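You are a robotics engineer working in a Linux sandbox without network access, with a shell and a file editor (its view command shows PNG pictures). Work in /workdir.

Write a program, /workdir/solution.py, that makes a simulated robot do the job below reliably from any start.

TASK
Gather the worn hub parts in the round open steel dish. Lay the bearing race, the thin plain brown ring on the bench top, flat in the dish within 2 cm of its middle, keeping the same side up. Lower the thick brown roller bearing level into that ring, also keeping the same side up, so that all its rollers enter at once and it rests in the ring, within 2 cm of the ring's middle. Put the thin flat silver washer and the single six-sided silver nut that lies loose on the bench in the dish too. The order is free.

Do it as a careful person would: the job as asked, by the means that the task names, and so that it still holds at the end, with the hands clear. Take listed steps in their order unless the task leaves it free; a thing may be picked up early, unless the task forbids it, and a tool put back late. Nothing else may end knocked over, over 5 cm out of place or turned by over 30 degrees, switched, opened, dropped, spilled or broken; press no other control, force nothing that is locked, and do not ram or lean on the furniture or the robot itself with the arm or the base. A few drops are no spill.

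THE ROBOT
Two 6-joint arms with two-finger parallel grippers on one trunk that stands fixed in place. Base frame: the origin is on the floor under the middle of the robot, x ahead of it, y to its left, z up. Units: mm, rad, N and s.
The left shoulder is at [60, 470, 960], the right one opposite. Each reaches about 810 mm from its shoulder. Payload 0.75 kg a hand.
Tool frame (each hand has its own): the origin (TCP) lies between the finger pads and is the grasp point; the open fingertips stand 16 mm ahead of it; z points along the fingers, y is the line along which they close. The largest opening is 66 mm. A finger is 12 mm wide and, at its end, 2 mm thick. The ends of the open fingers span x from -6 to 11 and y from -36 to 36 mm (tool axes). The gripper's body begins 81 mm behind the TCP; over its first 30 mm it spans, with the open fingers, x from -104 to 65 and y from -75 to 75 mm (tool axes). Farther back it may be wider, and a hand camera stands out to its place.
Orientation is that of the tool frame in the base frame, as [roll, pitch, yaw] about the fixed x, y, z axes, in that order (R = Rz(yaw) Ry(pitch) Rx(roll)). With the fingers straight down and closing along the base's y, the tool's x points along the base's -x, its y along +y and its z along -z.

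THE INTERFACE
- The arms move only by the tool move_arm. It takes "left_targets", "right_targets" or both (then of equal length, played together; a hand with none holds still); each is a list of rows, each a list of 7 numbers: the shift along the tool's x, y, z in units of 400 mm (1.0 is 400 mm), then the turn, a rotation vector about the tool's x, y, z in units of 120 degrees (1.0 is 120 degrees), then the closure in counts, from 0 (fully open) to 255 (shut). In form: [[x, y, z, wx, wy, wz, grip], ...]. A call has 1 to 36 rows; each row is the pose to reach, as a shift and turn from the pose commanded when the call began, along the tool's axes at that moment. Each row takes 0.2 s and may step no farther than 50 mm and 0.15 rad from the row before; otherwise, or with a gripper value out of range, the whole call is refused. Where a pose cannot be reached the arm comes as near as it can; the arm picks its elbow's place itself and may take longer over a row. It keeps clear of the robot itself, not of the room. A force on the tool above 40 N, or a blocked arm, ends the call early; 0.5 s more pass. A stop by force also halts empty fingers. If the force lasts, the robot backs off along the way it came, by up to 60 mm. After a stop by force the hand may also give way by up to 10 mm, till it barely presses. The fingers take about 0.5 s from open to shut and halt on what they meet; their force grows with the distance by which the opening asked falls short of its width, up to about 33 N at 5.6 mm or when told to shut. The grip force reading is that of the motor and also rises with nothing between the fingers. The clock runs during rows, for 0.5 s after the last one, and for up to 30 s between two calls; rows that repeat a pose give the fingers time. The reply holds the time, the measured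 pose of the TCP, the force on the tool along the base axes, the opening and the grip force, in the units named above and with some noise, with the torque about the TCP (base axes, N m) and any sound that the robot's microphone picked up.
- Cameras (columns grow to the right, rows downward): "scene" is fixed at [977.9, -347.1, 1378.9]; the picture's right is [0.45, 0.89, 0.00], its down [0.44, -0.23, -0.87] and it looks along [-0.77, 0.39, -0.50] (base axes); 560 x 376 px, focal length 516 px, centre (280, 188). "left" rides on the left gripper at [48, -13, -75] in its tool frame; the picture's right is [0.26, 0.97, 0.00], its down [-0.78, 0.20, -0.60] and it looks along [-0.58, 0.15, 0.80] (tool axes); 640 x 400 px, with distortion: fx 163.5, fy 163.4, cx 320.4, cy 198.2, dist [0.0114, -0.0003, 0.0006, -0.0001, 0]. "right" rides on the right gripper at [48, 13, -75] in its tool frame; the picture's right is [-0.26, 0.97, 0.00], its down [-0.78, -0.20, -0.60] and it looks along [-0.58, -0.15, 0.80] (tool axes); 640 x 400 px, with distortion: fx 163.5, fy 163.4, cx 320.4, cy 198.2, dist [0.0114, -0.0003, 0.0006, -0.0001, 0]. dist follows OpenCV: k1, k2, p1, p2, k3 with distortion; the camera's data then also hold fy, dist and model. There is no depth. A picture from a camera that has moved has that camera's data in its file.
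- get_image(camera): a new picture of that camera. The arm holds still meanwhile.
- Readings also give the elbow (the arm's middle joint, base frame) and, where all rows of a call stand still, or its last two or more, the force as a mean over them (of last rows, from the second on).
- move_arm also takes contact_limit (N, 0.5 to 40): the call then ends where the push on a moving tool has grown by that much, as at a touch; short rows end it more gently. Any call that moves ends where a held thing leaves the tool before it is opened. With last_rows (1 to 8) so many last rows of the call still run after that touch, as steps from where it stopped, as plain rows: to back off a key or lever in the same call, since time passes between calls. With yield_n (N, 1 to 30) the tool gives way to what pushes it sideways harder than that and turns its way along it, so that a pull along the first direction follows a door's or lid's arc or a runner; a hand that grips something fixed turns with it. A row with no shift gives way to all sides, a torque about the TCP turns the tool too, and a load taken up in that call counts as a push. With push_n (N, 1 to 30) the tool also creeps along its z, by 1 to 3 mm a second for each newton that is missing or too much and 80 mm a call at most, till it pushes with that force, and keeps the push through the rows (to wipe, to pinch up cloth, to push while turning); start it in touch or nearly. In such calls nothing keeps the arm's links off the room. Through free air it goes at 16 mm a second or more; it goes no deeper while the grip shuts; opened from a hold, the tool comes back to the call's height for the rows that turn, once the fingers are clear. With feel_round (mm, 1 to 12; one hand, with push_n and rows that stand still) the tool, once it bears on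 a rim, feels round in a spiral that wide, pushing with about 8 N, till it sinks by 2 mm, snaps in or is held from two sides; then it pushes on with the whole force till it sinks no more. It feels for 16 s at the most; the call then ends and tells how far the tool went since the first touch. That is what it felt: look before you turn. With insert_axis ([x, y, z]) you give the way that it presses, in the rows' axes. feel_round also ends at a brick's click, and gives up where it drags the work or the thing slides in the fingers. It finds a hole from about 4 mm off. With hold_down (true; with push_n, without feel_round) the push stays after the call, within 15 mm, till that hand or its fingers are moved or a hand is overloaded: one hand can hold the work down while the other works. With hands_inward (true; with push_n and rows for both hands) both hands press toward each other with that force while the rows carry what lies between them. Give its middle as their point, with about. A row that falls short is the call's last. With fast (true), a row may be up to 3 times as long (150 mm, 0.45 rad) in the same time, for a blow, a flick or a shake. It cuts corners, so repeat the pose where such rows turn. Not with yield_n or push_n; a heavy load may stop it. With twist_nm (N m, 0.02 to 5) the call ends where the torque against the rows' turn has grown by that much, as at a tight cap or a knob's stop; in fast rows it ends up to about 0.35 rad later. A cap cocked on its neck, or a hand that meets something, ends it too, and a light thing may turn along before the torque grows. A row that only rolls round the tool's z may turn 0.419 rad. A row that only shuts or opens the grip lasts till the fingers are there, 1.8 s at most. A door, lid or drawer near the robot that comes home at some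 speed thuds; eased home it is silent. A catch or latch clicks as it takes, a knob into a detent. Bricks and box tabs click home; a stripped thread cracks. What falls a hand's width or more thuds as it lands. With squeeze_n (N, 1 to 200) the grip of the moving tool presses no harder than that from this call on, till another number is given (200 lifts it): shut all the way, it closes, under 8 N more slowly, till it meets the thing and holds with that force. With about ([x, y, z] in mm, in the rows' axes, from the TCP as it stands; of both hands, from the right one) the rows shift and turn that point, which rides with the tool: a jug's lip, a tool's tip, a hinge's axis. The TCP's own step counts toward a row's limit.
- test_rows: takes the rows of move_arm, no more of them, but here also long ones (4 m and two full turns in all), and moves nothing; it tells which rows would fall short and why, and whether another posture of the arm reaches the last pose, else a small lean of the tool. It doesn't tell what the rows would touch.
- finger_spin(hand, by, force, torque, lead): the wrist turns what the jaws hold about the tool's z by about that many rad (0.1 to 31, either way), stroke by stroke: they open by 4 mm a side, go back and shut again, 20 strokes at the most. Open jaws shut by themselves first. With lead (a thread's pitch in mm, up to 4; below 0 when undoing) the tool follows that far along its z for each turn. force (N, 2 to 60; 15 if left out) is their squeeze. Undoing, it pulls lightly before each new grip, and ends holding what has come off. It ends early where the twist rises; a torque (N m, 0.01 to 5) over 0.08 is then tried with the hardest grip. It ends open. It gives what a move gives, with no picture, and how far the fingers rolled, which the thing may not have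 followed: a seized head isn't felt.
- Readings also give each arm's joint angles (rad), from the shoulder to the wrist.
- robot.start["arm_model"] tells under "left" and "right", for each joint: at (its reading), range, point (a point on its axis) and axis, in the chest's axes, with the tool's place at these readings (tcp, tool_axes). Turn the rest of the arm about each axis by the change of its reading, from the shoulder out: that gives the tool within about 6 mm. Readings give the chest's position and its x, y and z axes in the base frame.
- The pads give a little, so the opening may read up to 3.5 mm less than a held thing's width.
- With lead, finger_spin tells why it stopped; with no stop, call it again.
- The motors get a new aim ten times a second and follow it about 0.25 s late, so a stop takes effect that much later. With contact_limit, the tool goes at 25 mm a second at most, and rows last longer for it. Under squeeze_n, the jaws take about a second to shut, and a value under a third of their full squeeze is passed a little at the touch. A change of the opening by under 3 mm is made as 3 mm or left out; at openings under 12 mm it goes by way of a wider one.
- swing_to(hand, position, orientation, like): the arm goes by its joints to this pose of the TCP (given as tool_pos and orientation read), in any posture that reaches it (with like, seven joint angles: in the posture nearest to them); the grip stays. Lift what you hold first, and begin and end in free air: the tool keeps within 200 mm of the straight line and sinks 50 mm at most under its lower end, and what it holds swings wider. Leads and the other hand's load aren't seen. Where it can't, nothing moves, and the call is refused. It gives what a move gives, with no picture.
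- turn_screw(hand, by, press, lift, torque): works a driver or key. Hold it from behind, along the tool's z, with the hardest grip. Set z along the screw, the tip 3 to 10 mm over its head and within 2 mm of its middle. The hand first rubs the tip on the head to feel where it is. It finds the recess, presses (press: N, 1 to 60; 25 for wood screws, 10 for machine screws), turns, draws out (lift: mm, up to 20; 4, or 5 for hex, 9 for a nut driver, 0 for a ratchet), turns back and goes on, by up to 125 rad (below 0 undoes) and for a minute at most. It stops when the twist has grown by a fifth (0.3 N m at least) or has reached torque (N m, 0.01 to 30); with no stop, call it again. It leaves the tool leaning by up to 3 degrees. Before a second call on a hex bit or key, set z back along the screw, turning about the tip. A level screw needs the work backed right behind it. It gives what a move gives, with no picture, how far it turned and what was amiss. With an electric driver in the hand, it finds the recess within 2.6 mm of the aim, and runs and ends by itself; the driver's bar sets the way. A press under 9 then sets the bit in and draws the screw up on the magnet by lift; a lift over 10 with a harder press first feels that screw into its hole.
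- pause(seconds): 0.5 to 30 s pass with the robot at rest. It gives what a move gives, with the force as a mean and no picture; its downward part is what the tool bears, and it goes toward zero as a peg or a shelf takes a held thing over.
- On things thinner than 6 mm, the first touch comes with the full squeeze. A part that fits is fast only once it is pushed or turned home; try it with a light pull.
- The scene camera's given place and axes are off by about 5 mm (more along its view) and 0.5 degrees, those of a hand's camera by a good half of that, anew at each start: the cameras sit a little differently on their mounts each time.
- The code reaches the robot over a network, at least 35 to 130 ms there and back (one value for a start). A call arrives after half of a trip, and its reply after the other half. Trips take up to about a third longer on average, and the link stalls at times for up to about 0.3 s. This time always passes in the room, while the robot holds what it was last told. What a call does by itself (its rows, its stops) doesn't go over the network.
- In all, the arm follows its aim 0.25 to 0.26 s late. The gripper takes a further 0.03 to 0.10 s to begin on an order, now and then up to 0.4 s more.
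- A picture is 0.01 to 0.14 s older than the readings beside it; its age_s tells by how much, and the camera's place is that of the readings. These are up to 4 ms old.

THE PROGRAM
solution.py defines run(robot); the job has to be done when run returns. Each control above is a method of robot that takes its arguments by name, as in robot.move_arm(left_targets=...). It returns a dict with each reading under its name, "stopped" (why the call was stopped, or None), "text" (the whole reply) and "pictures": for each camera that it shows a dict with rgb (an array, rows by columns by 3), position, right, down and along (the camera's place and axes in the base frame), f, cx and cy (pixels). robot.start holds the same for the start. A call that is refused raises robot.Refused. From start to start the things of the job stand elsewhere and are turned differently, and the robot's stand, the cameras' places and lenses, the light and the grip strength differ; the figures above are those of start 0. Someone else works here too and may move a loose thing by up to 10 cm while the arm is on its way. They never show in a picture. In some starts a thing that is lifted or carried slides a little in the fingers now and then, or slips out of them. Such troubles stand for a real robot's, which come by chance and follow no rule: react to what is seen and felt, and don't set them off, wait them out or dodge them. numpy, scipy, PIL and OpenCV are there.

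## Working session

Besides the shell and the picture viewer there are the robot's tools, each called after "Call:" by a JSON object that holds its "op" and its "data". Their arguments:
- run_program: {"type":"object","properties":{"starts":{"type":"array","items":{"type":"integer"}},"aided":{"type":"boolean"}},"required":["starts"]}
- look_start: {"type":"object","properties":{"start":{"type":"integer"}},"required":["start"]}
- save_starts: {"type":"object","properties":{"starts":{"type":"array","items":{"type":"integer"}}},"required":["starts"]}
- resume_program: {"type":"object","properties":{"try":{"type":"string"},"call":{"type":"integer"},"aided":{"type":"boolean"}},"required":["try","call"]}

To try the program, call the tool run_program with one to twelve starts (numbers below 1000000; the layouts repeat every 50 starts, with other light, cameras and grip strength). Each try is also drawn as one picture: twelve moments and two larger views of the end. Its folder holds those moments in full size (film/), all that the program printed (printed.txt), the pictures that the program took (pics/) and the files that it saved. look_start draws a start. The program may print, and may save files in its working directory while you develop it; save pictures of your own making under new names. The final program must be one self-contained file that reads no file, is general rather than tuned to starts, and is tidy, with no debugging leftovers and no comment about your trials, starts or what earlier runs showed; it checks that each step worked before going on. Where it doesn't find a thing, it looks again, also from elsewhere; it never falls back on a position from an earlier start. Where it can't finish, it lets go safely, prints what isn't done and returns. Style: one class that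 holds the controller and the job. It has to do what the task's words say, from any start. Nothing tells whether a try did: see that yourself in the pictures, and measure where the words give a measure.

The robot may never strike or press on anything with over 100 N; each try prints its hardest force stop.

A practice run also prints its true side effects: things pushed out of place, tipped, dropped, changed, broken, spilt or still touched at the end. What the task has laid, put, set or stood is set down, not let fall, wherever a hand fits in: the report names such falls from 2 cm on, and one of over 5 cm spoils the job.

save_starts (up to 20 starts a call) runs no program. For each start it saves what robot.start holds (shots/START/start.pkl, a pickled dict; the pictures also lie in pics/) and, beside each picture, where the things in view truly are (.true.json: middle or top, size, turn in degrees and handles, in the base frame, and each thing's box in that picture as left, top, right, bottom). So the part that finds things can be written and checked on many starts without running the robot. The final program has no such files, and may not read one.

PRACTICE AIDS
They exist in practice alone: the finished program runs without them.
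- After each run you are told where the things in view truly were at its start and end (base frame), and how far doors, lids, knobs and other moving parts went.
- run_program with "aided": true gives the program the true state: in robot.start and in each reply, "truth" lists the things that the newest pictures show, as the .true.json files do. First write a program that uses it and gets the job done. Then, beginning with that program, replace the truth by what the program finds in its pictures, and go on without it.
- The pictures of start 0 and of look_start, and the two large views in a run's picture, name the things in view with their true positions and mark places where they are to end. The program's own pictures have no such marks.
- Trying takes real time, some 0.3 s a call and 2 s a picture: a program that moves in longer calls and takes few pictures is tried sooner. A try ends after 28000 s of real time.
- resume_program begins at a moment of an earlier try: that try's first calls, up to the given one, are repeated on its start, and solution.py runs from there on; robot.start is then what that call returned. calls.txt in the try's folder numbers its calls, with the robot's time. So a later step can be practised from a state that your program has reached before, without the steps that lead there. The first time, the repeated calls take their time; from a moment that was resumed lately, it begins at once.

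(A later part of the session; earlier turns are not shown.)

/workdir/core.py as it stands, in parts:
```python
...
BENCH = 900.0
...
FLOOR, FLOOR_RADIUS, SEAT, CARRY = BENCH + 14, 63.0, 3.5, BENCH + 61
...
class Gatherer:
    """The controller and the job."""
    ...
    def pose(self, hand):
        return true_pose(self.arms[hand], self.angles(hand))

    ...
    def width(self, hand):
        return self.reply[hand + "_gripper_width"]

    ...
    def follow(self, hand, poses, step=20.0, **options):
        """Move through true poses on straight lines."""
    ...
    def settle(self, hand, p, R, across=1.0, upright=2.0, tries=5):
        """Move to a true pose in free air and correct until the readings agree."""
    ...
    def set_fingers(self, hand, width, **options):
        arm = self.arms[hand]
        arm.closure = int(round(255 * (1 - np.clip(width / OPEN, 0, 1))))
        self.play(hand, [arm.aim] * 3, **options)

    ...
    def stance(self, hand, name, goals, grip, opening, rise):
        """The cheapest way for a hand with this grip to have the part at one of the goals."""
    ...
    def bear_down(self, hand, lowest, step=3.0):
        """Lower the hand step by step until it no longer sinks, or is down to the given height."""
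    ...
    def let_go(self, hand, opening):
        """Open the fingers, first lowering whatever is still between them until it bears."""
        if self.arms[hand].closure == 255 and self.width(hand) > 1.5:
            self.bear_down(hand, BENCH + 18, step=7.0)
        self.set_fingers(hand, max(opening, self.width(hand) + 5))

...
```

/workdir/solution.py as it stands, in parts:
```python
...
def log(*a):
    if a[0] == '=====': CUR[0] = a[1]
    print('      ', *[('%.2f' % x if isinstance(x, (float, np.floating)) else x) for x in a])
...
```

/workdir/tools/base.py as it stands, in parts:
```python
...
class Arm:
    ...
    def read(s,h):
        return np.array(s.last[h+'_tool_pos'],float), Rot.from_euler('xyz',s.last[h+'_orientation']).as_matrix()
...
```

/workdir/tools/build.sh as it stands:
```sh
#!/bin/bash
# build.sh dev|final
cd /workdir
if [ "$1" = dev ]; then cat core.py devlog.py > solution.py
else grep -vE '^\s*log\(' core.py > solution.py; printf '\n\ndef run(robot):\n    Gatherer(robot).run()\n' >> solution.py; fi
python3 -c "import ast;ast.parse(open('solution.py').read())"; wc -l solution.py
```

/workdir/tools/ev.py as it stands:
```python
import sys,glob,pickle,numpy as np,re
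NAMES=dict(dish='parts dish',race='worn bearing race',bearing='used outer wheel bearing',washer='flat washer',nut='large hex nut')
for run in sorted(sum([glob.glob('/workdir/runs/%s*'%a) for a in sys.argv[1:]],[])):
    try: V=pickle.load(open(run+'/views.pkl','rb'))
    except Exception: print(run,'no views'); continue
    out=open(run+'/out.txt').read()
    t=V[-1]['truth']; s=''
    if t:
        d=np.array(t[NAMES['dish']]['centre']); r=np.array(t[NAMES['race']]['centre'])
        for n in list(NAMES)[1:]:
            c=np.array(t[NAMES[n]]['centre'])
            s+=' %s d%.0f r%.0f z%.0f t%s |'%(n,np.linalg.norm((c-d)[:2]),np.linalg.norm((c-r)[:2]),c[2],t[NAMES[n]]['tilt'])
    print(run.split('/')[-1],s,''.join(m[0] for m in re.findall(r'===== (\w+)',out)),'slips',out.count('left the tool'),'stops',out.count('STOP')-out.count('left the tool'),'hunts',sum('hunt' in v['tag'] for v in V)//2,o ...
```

```bash
cd /workdir && python3 - <<'E'
s=open('core.py').read()
def rep(a,b,n=1):
    global s
    assert s.count(a)==n,(a,s.count(a))
    s=s.replace(a,b)
rep('''        if self.arms[hand].closure == 255 and self.width(hand) > 1.5:
            self.bear_down(hand, BENCH + 18, step=7.0)
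''','''        if self.arms[hand].closure == 255:
            self.set_fingers(hand, 0)
            if self.width(hand) > 1.5:
                self.bear_down(hand, BENCH + 18, step=7.0)
''')
open('core.py','w').write(s)
E
cat > tools/inj_rim.py <<'E'

_carry = Gatherer.carry; _DONE = set()
def carry(self, hand, stance):
    name = CUR[0]
    if name in _DONE or name not in ('race', 'bearing'): return _carry(self, hand, stance)
    _DONE.add(name)
    rng = np.random.default_rng(int(abs(self.robot.start['right_wrist_force'][0] * 1e3 + self.robot.start['left_tool_pos'][0] * 10)) + len(name))
    (p, R), (end, end_R) = self.pose(hand), stance.tool
    top = end[2] - stance.goal.p[2] + CARRY
    off = end - stance.goal.p; d = self.poses['dish'].p; way = (p - d) * [1, 1, 0]; way /= np.linalg.norm(way)
    r = rng.uniform(62, 100)
    at = lambda r: np.r_[(d + way * r + off)[:2], top]
    if not self.follow(hand, [(np.r_[p[:2], top], R), (at(r + 25), end_R)], step=15.0): return
    self.settle(hand, at(r + 25), end_R, across=5, upright=4, tries=2)
    self.arms[hand].closure = 0 if name == 'bearing' else 170
    self.follow(hand, [(at(r - 20), end_R)], step=15.0)
    self.set_fingers(hand, 0)
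    log('RIM DROP', name, r)
Gatherer.carry = carry
E
tools/build.sh dev; cat tools/inj_rim.py >> solution.py
```

```text
1417 solution.py
```

Call:
{"op": "run_program", "data": {"starts": [302,303,304,306,307,309], "aided": true}}

```text
start 302: the program ran to its end; ended at 303 s after 147 calls; force stops 0; side effects: none; picture: runs/048_start302/film.png
truly, at the start (base frame, mm): worn bearing race middle [306.0, -47.0, 907.0], turned -133.0 degrees; dish top [470.0, -67.0, 914.0], turned -98.0 degrees; used outer wheel bearing middle [368.0, -375.0, 908.0], turned 6.0 degrees; flat washer middle [272.0, -154.0, 901.0], turned 35.0 degrees; parts dish middle [470.0, -67.0, 921.0], turned -98.0 degrees; large hex nut middle [320.0, -200.0, 905.0], turned -90.0 degrees; red shop rag middle [380.0, 529.0, 903.0], its own corners [[261.0, 644.0, 901.0], [266.0, 417.0, 901.0], [499.0, 418.0, 901.0], [500.0, 644.0, 901.0]], 97% lying open; grease brush middle [349.0, 363.0, 904.0], turned -89.0 degrees; hub dust cap middle [560.0, 530.0, 920.0], turned -90.0 degrees; hand ratchet drive square middle [500.0, 310.0, 921.0], turned to -0.0 degrees (shut 0.0, open 360.0); hand ratchet reverse lever middle [496.0, 281.0, 919.0], turned to -30.0 degrees (shut -30.0, open 30.0); hub dust cap middle [580.0, 620.0, 920.0], turned -90.0 degrees; cordless ratchet drive square middle [630.0, 350.0, 931.0], turned to 0.0 degrees (shut 0.0, open 360.0); hand ratchet middle [500.0, 218.0, 910.0], turned -90.0 degrees; short socket middle [591.0, -496.0, 918.0], turned -103.0 degrees; short socket middle [583.0, -524.0, 918.0], turned -105.0 degrees
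truly, at the end (base frame, mm): worn bearing race middle [481.0, -54.0, 921.0], turned -107.0 degrees; dish top [470.0, -67.0, 914.0], turned -99.0 degrees; used outer wheel bearing middle [481.0, -54.0, 926.0], turned 20.0 degrees; flat washer middle [441.0, -97.0, 915.0], turned 30.0 degrees; parts dish middle [470.0, -67.0, 921.0], turned -99.0 degrees; large hex nut middle [483.0, -109.0, 919.0], turned -29.0 degrees; grease brush middle [349.0, 363.0, 904.0], turned -89.0 degrees; red shop rag middle [380.0, 529.0, 903.0], its own corners [[261.0, 644.0, 901.0], [266.0, 417.0, 901.0], [499.0, 418.0, 901.0], [500.0, 644.0, 901.0]], 97% lying open; hand ratchet drive square middle [500.0, 310.0, 921.0], turned to -0.0 degrees (shut 0.0, open 360.0); hand ratchet reverse lever middle [496.0, 281.0, 919.0], turned to -30.0 degrees (shut -30.0, open 30.0); hand ratchet middle [500.0, 218.0, 910.0], turned -90.0 degrees; short socket middle [591.0, -496.0, 918.0], turned -103.0 degrees; short socket middle [583.0, -524.0, 918.0], turned -105.0 degrees; short socket middle [574.0, -550.0, 918.0], turned -109.0 degrees; socket tray middle [604.0, -518.0, 919.0], turned -105.0 degrees; deep socket middle [636.0, -488.0, 935.0], turned -83.0 degrees
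truly, parts that move: hand ratchet drive square turns from 0 (shut) to 360 (open) degrees: -0 at the start, -0 to -0 on the way, -0 at the end; hand ratchet reverse lever turns from -30 (shut) to 30 (open) degrees: -30 at the start, -30 to -30 on the way, -30 at the end; cordless ratchet drive square turns from 0 (shut) to 360 (open) degrees: 0 at the start, 0 to 0 on the way, 0 at the end; cordless ratchet trigger slides from 0 (shut) to 4 (open) mm: -0 at the start, -0 to -0 on the way, -0 at the end; cordless ratchet reverse lever turns from -30 (shut) to 30 (open) degrees: -30 at the start, -30 to -30 on the way, -30 at the end
All parts are in the dish.

start 303: the program ran to its end; ended at 277 s after 156 calls; force stops 0; side effects: none; picture: runs/048_start303/film.png
truly, at the start (base frame, mm): worn bearing race middle [414.0, 53.0, 907.0], turned 3.0 degrees; dish top [478.0, -98.0, 914.0], turned 17.0 degrees; used outer wheel bearing middle [378.0, -250.0, 908.0], turned 122.0 degrees; flat washer middle [279.0, -129.0, 901.0], turned 150.0 degrees; parts dish middle [478.0, -98.0, 921.0], turned 17.0 degrees; large hex nut middle [320.0, -150.0, 905.0], turned -90.0 degrees; grease brush middle [348.0, 413.0, 904.0], turned -89.0 degrees; red shop rag middle [380.0, 579.0, 903.0], its own corners [[261.0, 694.0, 901.0], [266.0, 467.0, 901.0], [499.0, 468.0, 901.0], [500.0, 694.0, 901.0]], 97% lying open; hand ratchet drive square middle [500.0, 360.0, 921.0], turned to -0.0 degrees (shut 0.0, open 360.0); hub dust cap middle [560.0, 580.0, 920.0], turned -90.0 degrees; cordless ratchet drive square middle [630.0, 400.0, 931.0], turned to 0.0 degrees (shut 0.0, open 360.0); hand ratchet middle [500.0, 268.0, 910.0], turned -90.0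 degrees; cordless ratchet reverse lever middle [626.0, 369.0, 929.0], turned to -30.0 degrees (shut -30.0, open 30.0); hub dust cap middle [580.0, 670.0, 920.0], turned -90.0 degrees; cordless ratchet middle [630.0, 289.0, 921.0], turned 100.0 degrees; cordless ratchet trigger middle [630.0, 240.0, 946.0], slid to -0.0 (shut 0.0, open 4.0)
truly, at the end (base frame, mm): worn bearing race middle [487.0, -91.0, 921.0], turned -5.0 degrees; dish top [478.0, -98.0, 914.0], turned 17.0 degrees; used outer wheel bearing middle [487.0, -91.0, 926.0], turned 132.0 degrees; parts dish middle [478.0, -98.0, 921.0], turned 17.0 degrees; grease brush middle [348.0, 413.0, 904.0], turned -89.0 degrees; hand ratchet drive square middle [500.0, 360.0, 921.0], turned to -0.0 degrees (shut 0.0, open 360.0); hand ratchet reverse lever middle [496.0, 331.0, 919.0], turned to -30.0 degrees (shut -30.0, open 30.0); red shop rag middle [380.0, 579.0, 903.0], its own corners [[261.0, 694.0, 901.0], [266.0, 467.0, 901.0], [499.0, 468.0, 901.0], [500.0, 694.0, 901.0]], 97% lying open; hand ratchet middle [500.0, 268.0, 910.0], turned -90.0 degrees; short socket middle [583.0, -474.0, 918.0], turned -105.0 degrees; short socket middle [575.0, -500.0, 918.0], turned -109.0 degrees; short socket middle [591.0, -446.0, 918.0], turned -103.0 degrees; socket tray middle [604.0, -468.0, 919.0], turned -105.0 degrees; hub dust cap middle [560.0, 580.0, 920.0], turned -90.0 degrees; cordless ratchet reverse lever middle [626.0, 369.0, 929.0], turned to -30.0 degrees (shut -30.0, open 30.0); deep socket middle [619.0, -492.0, 935.0], turned -85.0 degrees
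truly, parts that move: hand ratchet drive square turns from 0 (shut) to 360 (open) degrees: -0 at the start, -0 to -0 on the way, -0 at the end; cordless ratchet drive square turns from 0 (shut) to 360 (open) degrees: 0 at the start, 0 to 0 on the way, 0 at the end; cordless ratchet reverse lever turns from -30 (shut) to 30 (open) degrees: -30 at the start, -30 to -30 on the way, -30 at the end; cordless ratchet trigger slides from 0 (shut) to 4 (open) mm: -0 at the start, -0 to -0 on the way, -0 at the end; hand ratchet reverse lever turns from -30 (shut) to 30 (open) degrees: -30 at the start, -30 to -30 on the way, -30 at the end
All parts are in the dish.

start 304: the program ran to its end; ended at 278 s after 153 calls; force stops 0; side effects: none; picture: runs/048_start304/film.png
truly, at the start (base frame, mm): worn bearing race middle [500.0, 160.0, 907.0], turned -90.0 degrees; dish top [583.0, 12.0, 914.0], turned 116.0 degrees; used outer wheel bearing middle [532.0, -249.0, 908.0], turned -83.0 degrees; flat washer middle [386.0, 111.0, 901.0], turned -29.0 degrees; parts dish middle [583.0, 12.0, 921.0], turned 116.0 degrees; large hex nut middle [420.0, -50.0, 905.0], turned -90.0 degrees
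truly, at the end (base frame, mm): worn bearing race middle [592.0, 14.0, 921.0], turned -18.0 degrees; dish top [580.0, 12.0, 914.0], turned 117.0 degrees; used outer wheel bearing middle [592.0, 14.0, 926.0], turned -59.0 degrees; flat washer middle [545.0, 40.0, 915.0], turned -23.0 degrees; parts dish middle [580.0, 12.0, 921.0], turned 117.0 degrees; large hex nut middle [551.0, -20.0, 919.0], turned -117.0 degrees; hand ratchet middle [600.0, 368.0, 910.0], turned -90.0 degrees; short socket middle [654.0, -466.0, 917.0], turned -107.0 degrees; short socket middle [649.0, -486.0, 917.0], turned -131.0 degrees; short socket middle [643.0, -506.0, 917.0], turned -111.0 degrees; short socket middle [660.0, -445.0, 917.0], turned -139.0 degrees; short socket middle [668.0, -424.0, 918.0], turned -35.0 degrees; short socket middle [675.0, -400.0, 918.0], turned -109.0 degrees; short socket middle [683.0, -374.0, 918.0], turned -105.0 degrees; short socket middle [691.0, -346.0, 918.0], turned -103.0 degrees; socket tray middle [704.0, -368.0, 919.0], turned -105.0 degrees
truly, parts that move: cordless ratchet trigger slides from 0 (shut) to 4 (open) mm: -0 at the start, -0 to -0 on the way, -0 at the end; hand ratchet reverse lever turns from -30 (shut) to 30 (open) degrees: -30 at the start, -30 to -30 on the way, -30 at the end; hand ratchet drive square turns from 0 (shut) to 360 (open) degrees: -0 at the start, -0 to -0 on the way, -0 at the end; universal joint head turns from -28 (shut) to 28 (open) degrees: 13 at the start, 13 to 13 on the way, 13 at the end
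All parts are in the dish.

start 306: the program ran to its end; ended at 409 s after 180 calls; force stops 0; side effects: none; picture: runs/048_start306/film.png
truly, at the start (base frame, mm): worn bearing race middle [436.0, 7.0, 907.0], turned 79.0 degrees; dish top [488.0, -136.0, 914.0], turned -162.0 degrees; used outer wheel bearing middle [461.0, -410.0, 908.0], turned -106.0 degrees; flat washer middle [320.0, -74.0, 901.0], turned -48.0 degrees; parts dish middle [488.0, -136.0, 921.0], turned -162.0 degrees; large hex nut middle [370.0, -200.0, 905.0], turned -90.0 degrees; red shop rag middle [430.0, 529.0, 903.0], its own corners [[311.0, 644.0, 901.0], [316.0, 417.0, 901.0], [549.0, 418.0, 901.0], [550.0, 644.0, 901.0]], 97% lying open; grease brush middle [399.0, 363.0, 904.0], turned -89.0 degrees; hub dust cap middle [610.0, 530.0, 920.0], turned -90.0 degrees; hub dust cap middle [630.0, 620.0, 920.0], turned -90.0 degrees; cordless ratchet drive square middle [680.0, 350.0, 931.0], turned to 0.0 degrees (shut 0.0, open 360.0); hand ratchet middle [550.0, 218.0, 910.0], turned -90.0 degrees; cordless ratchet middle [680.0, 239.0, 921.0], turned 100.0 degrees; cordless ratchet trigger middle [680.0, 190.0, 946.0], slid to -0.0 (shut 0.0, open 4.0); short socket middle [641.0, -496.0, 918.0], turned -103.0 degrees
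truly, at the end (base frame, mm): worn bearing race middle [489.0, -126.0, 921.0], turned 60.0 degrees; dish top [488.0, -136.0, 914.0], turned -162.0 degrees; used outer wheel bearing middle [489.0, -126.0, 926.0], turned 30.0 degrees; parts dish middle [488.0, -136.0, 921.0], turned -162.0 degrees; large hex nut middle [536.0, -124.0, 919.0], turned -105.0 degrees; grease brush middle [399.0, 363.0, 904.0], turned -89.0 degrees; hand ratchet drive square middle [550.0, 310.0, 921.0], turned to -0.0 degrees (shut 0.0, open 360.0); hand ratchet reverse lever middle [546.0, 281.0, 919.0], turned to -30.0 degrees (shut -30.0, open 30.0); hand ratchet middle [550.0, 218.0, 910.0], turned -90.0 degrees; short socket middle [641.0, -496.0, 918.0], turned -103.0 degrees; short socket middle [633.0, -524.0, 918.0], turned -105.0 degrees; short socket middle [624.0, -550.0, 918.0], turned -109.0 degrees; short socket middle [618.0, -574.0, 918.0], turned -35.0 degrees; short socket middle [610.0, -595.0, 917.0], turned -139.0 degrees; cordless ratchet drive square middle [680.0, 350.0, 931.0], turned to 0.0 degrees (shut 0.0, open 360.0); cordless ratchet reverse lever middle [676.0, 319.0, 929.0], turned to -30.0 degrees (shut -30.0, open 30.0)
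truly, parts that move: cordless ratchet drive square turns from 0 (shut) to 360 (open) degrees: 0 at the start, 0 to 0 on the way, 0 at the end; cordless ratchet trigger slides from 0 (shut) to 4 (open) mm: -0 at the start, -0 to -0 on the way, -0 at the end; hand ratchet drive square turns from 0 (shut) to 360 (open) degrees: -0 at the start, -0 to -0 on the way, -0 at the end; hand ratchet reverse lever turns from -30 (shut) to 30 (open) degrees: -30 at the start, -30 to -30 on the way, -30 at the end; cordless ratchet reverse lever turns from -30 (shut) to 30 (open) degrees: -30 at the start, -30 to -30 on the way, -30 at the end
All parts are in the dish.

start 307: the program ran to its end; ended at 242 s after 139 calls; force stops 0; side effects: none; picture: runs/048_start307/film.png
truly, at the start (base frame, mm): worn bearing race middle [359.0, 43.0, 907.0], turned 1.0 degrees; dish top [460.0, -80.0, 914.0], turned -90.0 degrees; used outer wheel bearing middle [331.0, -320.0, 908.0], turned 83.0 degrees; flat washer middle [287.0, -108.0, 901.0], turned 148.0 degrees; parts dish middle [460.0, -80.0, 921.0], turned -90.0 degrees; large hex nut middle [320.0, -150.0, 905.0], turned -90.0 degrees; hand ratchet middle [500.0, 268.0, 910.0], turned -90.0 degrees; battery pack middle [630.0, 149.0, 921.0], turned 97.0 degrees; hand ratchet drive square middle [500.0, 360.0, 921.0], turned to -0.0 degrees (shut 0.0, open 360.0); grease brush middle [348.0, 413.0, 904.0], turned -89.0 degrees; cordless ratchet trigger middle [630.0, 240.0, 946.0], slid to -0.0 (shut 0.0, open 4.0); short socket middle [591.0, -446.0, 918.0], turned -103.0 degrees; short socket middle [583.0, -474.0, 918.0], turned -105.0 degrees
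truly, at the end (base frame, mm): worn bearing race middle [469.0, -68.0, 921.0], turned -16.0 degrees; dish top [461.0, -80.0, 914.0], turned -90.0 degrees; used outer wheel bearing middle [469.0, -68.0, 926.0], turned 104.0 degrees; flat washer middle [430.0, -112.0, 915.0], turned 147.0 degrees; parts dish middle [461.0, -80.0, 921.0], turned -90.0 degrees; large hex nut middle [472.0, -123.0, 919.0], turned -17.0 degrees; hand ratchet drive square middle [500.0, 360.0, 921.0], turned to -0.0 degrees (shut 0.0, open 360.0); hand ratchet reverse lever middle [496.0, 331.0, 919.0], turned to -30.0 degrees (shut -30.0, open 30.0); red shop rag middle [380.0, 579.0, 903.0], its own corners [[261.0, 694.0, 901.0], [266.0, 467.0, 901.0], [499.0, 468.0, 901.0], [500.0, 694.0, 901.0]], 97% lying open; hand ratchet middle [500.0, 268.0, 910.0], turned -90.0 degrees; short socket middle [583.0, -474.0, 918.0], turned -105.0 degrees; short socket middle [575.0, -500.0, 918.0], turned -109.0 degrees; short socket middle [591.0, -446.0, 918.0], turned -103.0 degrees; short socket middle [568.0, -524.0, 918.0], turned -35.0 degrees; socket tray middle [604.0, -468.0, 919.0], turned -105.0 degrees; hub dust cap middle [560.0, 580.0, 920.0], turned -90.0 degrees
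truly, parts that move: hand ratchet drive square turns from 0 (shut) to 360 (open) degrees: -0 at the start, -0 to -0 on the way, -0 at the end; cordless ratchet trigger slides from 0 (shut) to 4 (open) mm: -0 at the start, -0 to -0 on the way, -0 at the end; hand ratchet reverse lever turns from -30 (shut) to 30 (open) degrees: -30 at the start, -30 to -30 on the way, -30 at the end; cordless ratchet reverse lever turns from -30 (shut) to 30 (open) degrees: -30 at the start, -30 to -30 on the way, -30 at the end; cordless ratchet drive square turns from 0 (shut) to 360 (open) degrees: 0 at the start, 0 to 0 on the way, 0 at the end
All parts are in the dish.

start 309: the program ran to its end; ended at 241 s after 139 calls; force stops 0; side effects: none; picture: runs/048_start309/film.png
truly, at the start (base frame, mm): worn bearing race middle [472.0, -30.0, 907.0], turned -123.0 degrees; dish top [426.0, -183.0, 914.0], turned 177.0 degrees; used outer wheel bearing middle [444.0, -315.0, 908.0], turned -64.0 degrees; flat washer middle [268.0, -96.0, 901.0], turned -47.0 degrees; parts dish middle [426.0, -183.0, 921.0], turned 177.0 degrees; large hex nut middle [320.0, -200.0, 905.0], turned -90.0 degrees; red shop rag middle [380.0, 529.0, 903.0], its own corners [[261.0, 644.0, 901.0], [266.0, 417.0, 901.0], [499.0, 418.0, 901.0], [500.0, 644.0, 901.0]], 97% lying open; grease brush middle [349.0, 363.0, 904.0], turned -89.0 degrees; hub dust cap middle [560.0, 530.0, 920.0], turned -90.0 degrees; hub dust cap middle [580.0, 620.0, 920.0], turned -90.0 degrees; hand ratchet middle [500.0, 218.0, 910.0], turned -90.0 degrees; cordless ratchet drive square middle [630.0, 350.0, 931.0], turned to 0.0 degrees (shut 0.0, open 360.0)
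truly, at the end (base frame, mm): worn bearing race middle [425.0, -172.0, 921.0], turned -135.0 degrees; dish top [426.0, -183.0, 914.0], turned 175.0 degrees; used outer wheel bearing middle [425.0, -172.0, 926.0], turned -120.0 degrees; parts dish middle [426.0, -183.0, 921.0], turned 175.0 degrees; grease brush middle [349.0, 363.0, 904.0], turned -89.0 degrees; red shop rag middle [380.0, 529.0, 903.0], its own corners [[261.0, 644.0, 901.0], [266.0, 417.0, 901.0], [499.0, 418.0, 901.0], [500.0, 644.0, 901.0]], 97% lying open; hand ratchet drive square middle [500.0, 310.0, 921.0], turned to -0.0 degrees (shut 0.0, open 360.0); hand ratchet reverse lever middle [496.0, 281.0, 919.0], turned to -30.0 degrees (shut -30.0, open 30.0); hand ratchet middle [500.0, 218.0, 910.0], turned -90.0 degrees; hub dust cap middle [560.0, 530.0, 920.0], turned -90.0 degrees; short socket middle [591.0, -496.0, 918.0], turned -103.0 degrees; short socket middle [583.0, -524.0, 918.0], turned -105.0 degrees; cordless ratchet drive square middle [630.0, 350.0, 931.0], turned to 0.0 degrees (shut 0.0, open 360.0); short socket middle [560.0, -595.0, 917.0], turned -139.0 degrees; cordless ratchet reverse lever middle [626.0, 319.0, 929.0], turned to -30.0 degrees (shut -30.0, open 30.0); socket tray middle [604.0, -518.0, 919.0], turned -105.0 degrees
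truly, parts that move: cordless ratchet drive square turns from 0 (shut) to 360 (open) degrees: 0 at the start, 0 to 0 on the way, 0 at the end; hand ratchet drive square turns from 0 (shut) to 360 (open) degrees: -0 at the start, -0 to -0 on the way, -0 at the end; hand ratchet reverse lever turns from -30 (shut) to 30 (open) degrees: -30 at the start, -30 to -30 on the way, -30 at the end; cordless ratchet trigger slides from 0 (shut) to 4 (open) mm: -0 at the start, -0 to -0 on the way, -0 at the end; cordless ratchet reverse lever turns from -30 (shut) to 30 (open) degrees: -30 at the start, -30 to -30 on the way, -30 at the end
All parts are in the dish.
```

```bash
cd /workdir && cp core.py tools/core_v10.py && python3 tools/ev.py 048; grep -E '=====|HUNT|RIM|turn |on edge' runs/048*/out.txt | head -80; cat tools/build.sh
```

```text
048_start302  race d17 r0 z921 t0 | bearing d17 r0 z926 t1 | washer d42 r59 z915 t0 | nut d44 r55 z919 t0 | wnrrbb slips 0 stops 0 hunts 4 All parts are in the dish.
048_start303  race d11 r0 z921 t0 | bearing d11 r0 z926 t1 | washer d45 r56 z915 t0 | nut d44 r53 z919 t0 | wwnrrbb slips 1 stops 0 hunts 3 All parts are in the dish.
048_start304  race d12 r0 z921 t0 | bearing d12 r0 z926 t1 | washer d45 r54 z915 t0 | nut d43 r53 z919 t0 | wwnrrbb slips 0 stops 0 hunts 3 All parts are in the dish.
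048_start306  race d10 r0 z921 t0 | bearing d10 r0 z926 t1 | washer d45 r55 z915 t0 | nut d49 r47 z919 t0 | wnrrbb slips 0 stops 0 hunts 10 All parts are in the dish.
048_start307  race d14 r0 z921 t0 | bearing d14 r0 z926 t0 | washer d45 r59 z915 t0 | nut d44 r55 z919 t0 | wnrrbb slips 0 stops 0 hunts 2 All parts are in the dish.
048_start309  race d11 r0 z921 t0 | bearing d11 r0 z926 t1 | washer d46 r56 z915 t0 | nut d50 r49 z919 t0 | wnrrbb slips 0 stops 0 hunts 2 All parts are in the dish.
runs/048_start302/out.txt:       ===== washer 1 False
runs/048_start302/out.txt:       ===== nut 1 False
runs/048_start302/out.txt:       ===== race 1 False
runs/048_start302/out.txt:       RIM DROP race 66.51
runs/048_start302/out.txt:   HUNT race [387.5 -47.2 925.8] 51 TRUE [383.0, -44.0, 930.0] 51 [891.0, 969.0]
runs/048_start302/out.txt:       ===== race 2 False
runs/048_start302/out.txt:       ===== bearing 1 False
runs/048_start302/out.txt:       RIM DROP bearing 77.42
runs/048_start302/out.txt:   HUNT bearing [ 439.6 -166.1  900. ] 0 TRUE [440.0, -164.0, 908.0] 0 [900.0, 917.0]
runs/048_start302/out.txt:       ===== bearing 2 False
runs/048_start303/out.txt:       ===== washer 1 False
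runs/048_start303/out.txt:   HUNT washer [ 282.3 -126.   900. ] 0 TRUE [281.0, -123.0, 901.0] 0 [900.0, 902.0]
runs/048_start303/out.txt:       ===== washer 2 False
runs/048_start303/out.txt:       ===== nut 1 False
runs/048_start303/out.txt:       ===== race 1 False
runs/048_start303/out.txt:       RIM DROP race 78.07
runs/048_start303/out.txt:   HUNT race [460.9   7.3 900. ] 0 TRUE [459.0, 11.0, 907.0] 0 [900.0, 914.0]
runs/048_start303/out.txt:       ===== race 2 False
runs/048_start303/out.txt:       ===== bearing 1 False
runs/048_start303/out.txt:       RIM DROP bearing 76.41
runs/048_start303/out.txt:   HUNT bearing [ 416.2 -192.2  900. ] 0 TRUE [415.0, -189.0, 908.0] 0 [900.0, 917.0]
runs/048_start303/out.txt:       ===== bearing 2 False
runs/048_start304/out.txt:       ===== washer 1 False
runs/048_start304/out.txt:   HUNT washer [375.5  29.5 900. ] 0 TRUE [376.0, 31.0, 901.0] 0 [900.0, 902.0]
runs/048_start304/out.txt:       ===== washer 2 False
runs/048_start304/out.txt:       ===== nut 1 False
runs/048_start304/out.txt:       ===== race 1 False
runs/048_start304/out.txt:       RIM DROP race 90.84
runs/048_start304/out.txt:   HUNT race [539.6 117.3 900. ] 0 TRUE [539.0, 118.0, 907.0] 0 [900.0, 914.0]
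runs/048_start304/out.txt:       ===== race 2 False
runs/048_start304/out.txt:       ===== bearing 1 False
runs/048_start304/out.txt:       RIM DROP bearing 98.83
runs/048_start304/out.txt:   HUNT bearing [ 556.3 -110.3  900. ] 0 TRUE [555.0, -108.0, 908.0] 0 [900.0, 917.0]
runs/048_start304/out.txt:       ===== bearing 2 False
runs/048_start306/out.txt:       ===== washer 1 False
runs/048_start306/out.txt:       ===== nut 1 False
runs/048_start306/out.txt:       ===== race 1 False
runs/048_start306/out.txt:       RIM DROP race 91.57
runs/048_start306/out.txt:   HUNT race [465.4 -32.6 900. ] 0 TRUE [465.0, -32.0, 907.0] 0 [900.0, 914.0]
runs/048_start306/out.txt:       ===== race 2 False
runs/048_start306/out.txt:       ===== bearing 1 False
runs/048_start306/out.txt:       RIM DROP bearing 66.35
runs/048_start306/out.txt:   HUNT bearing [ 480.5 -221.6  922.1] 73 TRUE [478.0, -228.0, 926.0] 74 [888.0, 964.0]
runs/048_start306/out.txt:       ===== bearing 2 False
runs/048_start307/out.txt:       ===== washer 1 False
runs/048_start307/out.txt:       ===== nut 1 False
runs/048_start307/out.txt:       ===== race 1 False
runs/048_start307/out.txt:       RIM DROP race 65.52
runs/048_start307/out.txt:   HUNT race [398.8  -0.4 900. ] 0 TRUE [398.0, 3.0, 907.0] 0 [900.0, 914.0]
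runs/048_start307/out.txt:       ===== race 2 False
runs/048_start307/out.txt:       ===== bearing 1 False
runs/048_start307/out.txt:       RIM DROP bearing 88.83
runs/048_start307/out.txt:   HUNT bearing [ 411. -180.  900.] 0 TRUE [409.0, -177.0, 908.0] 0 [900.0, 917.0]
runs/048_start307/out.txt:       ===== bearing 2 False
runs/048_start309/out.txt:       ===== washer 1 False
runs/048_start309/out.txt:       ===== nut 1 False
runs/048_start309/out.txt:       ===== race 1 False
runs/048_start309/out.txt:       RIM DROP race 88.99
runs/048_start309/out.txt:   HUNT race [479.2 -84.  900. ] 0 TRUE [479.0, -85.0, 907.0] 0 [900.0, 914.0]
runs/048_start309/out.txt:       ===== race 2 False
runs/048_start309/out.txt:       ===== bearing 1 False
runs/048_start309/out.txt:       RIM DROP bearing 94.47
runs/048_start309/out.txt:   HUNT bearing [ 450.2 -277.8  900. ] 0 TRUE [450.0, -281.0, 908.0] 0 [900.0, 917.0]
runs/048_start309/out.txt:       ===== bearing 2 False
#!/bin/bash
# build.sh dev|final
cd /workdir
if [ "$1" = dev ]; then cat core.py devlog.py > solution.py
else grep -vE '^\s*log\(' core.py > solution.py; printf '\n\ndef run(robot):\n    Gatherer(robot).run()\n' >> solution.py; fi
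python3 -c "import ast;ast.parse(open('solution.py').read())"; wc -l solution.py
```

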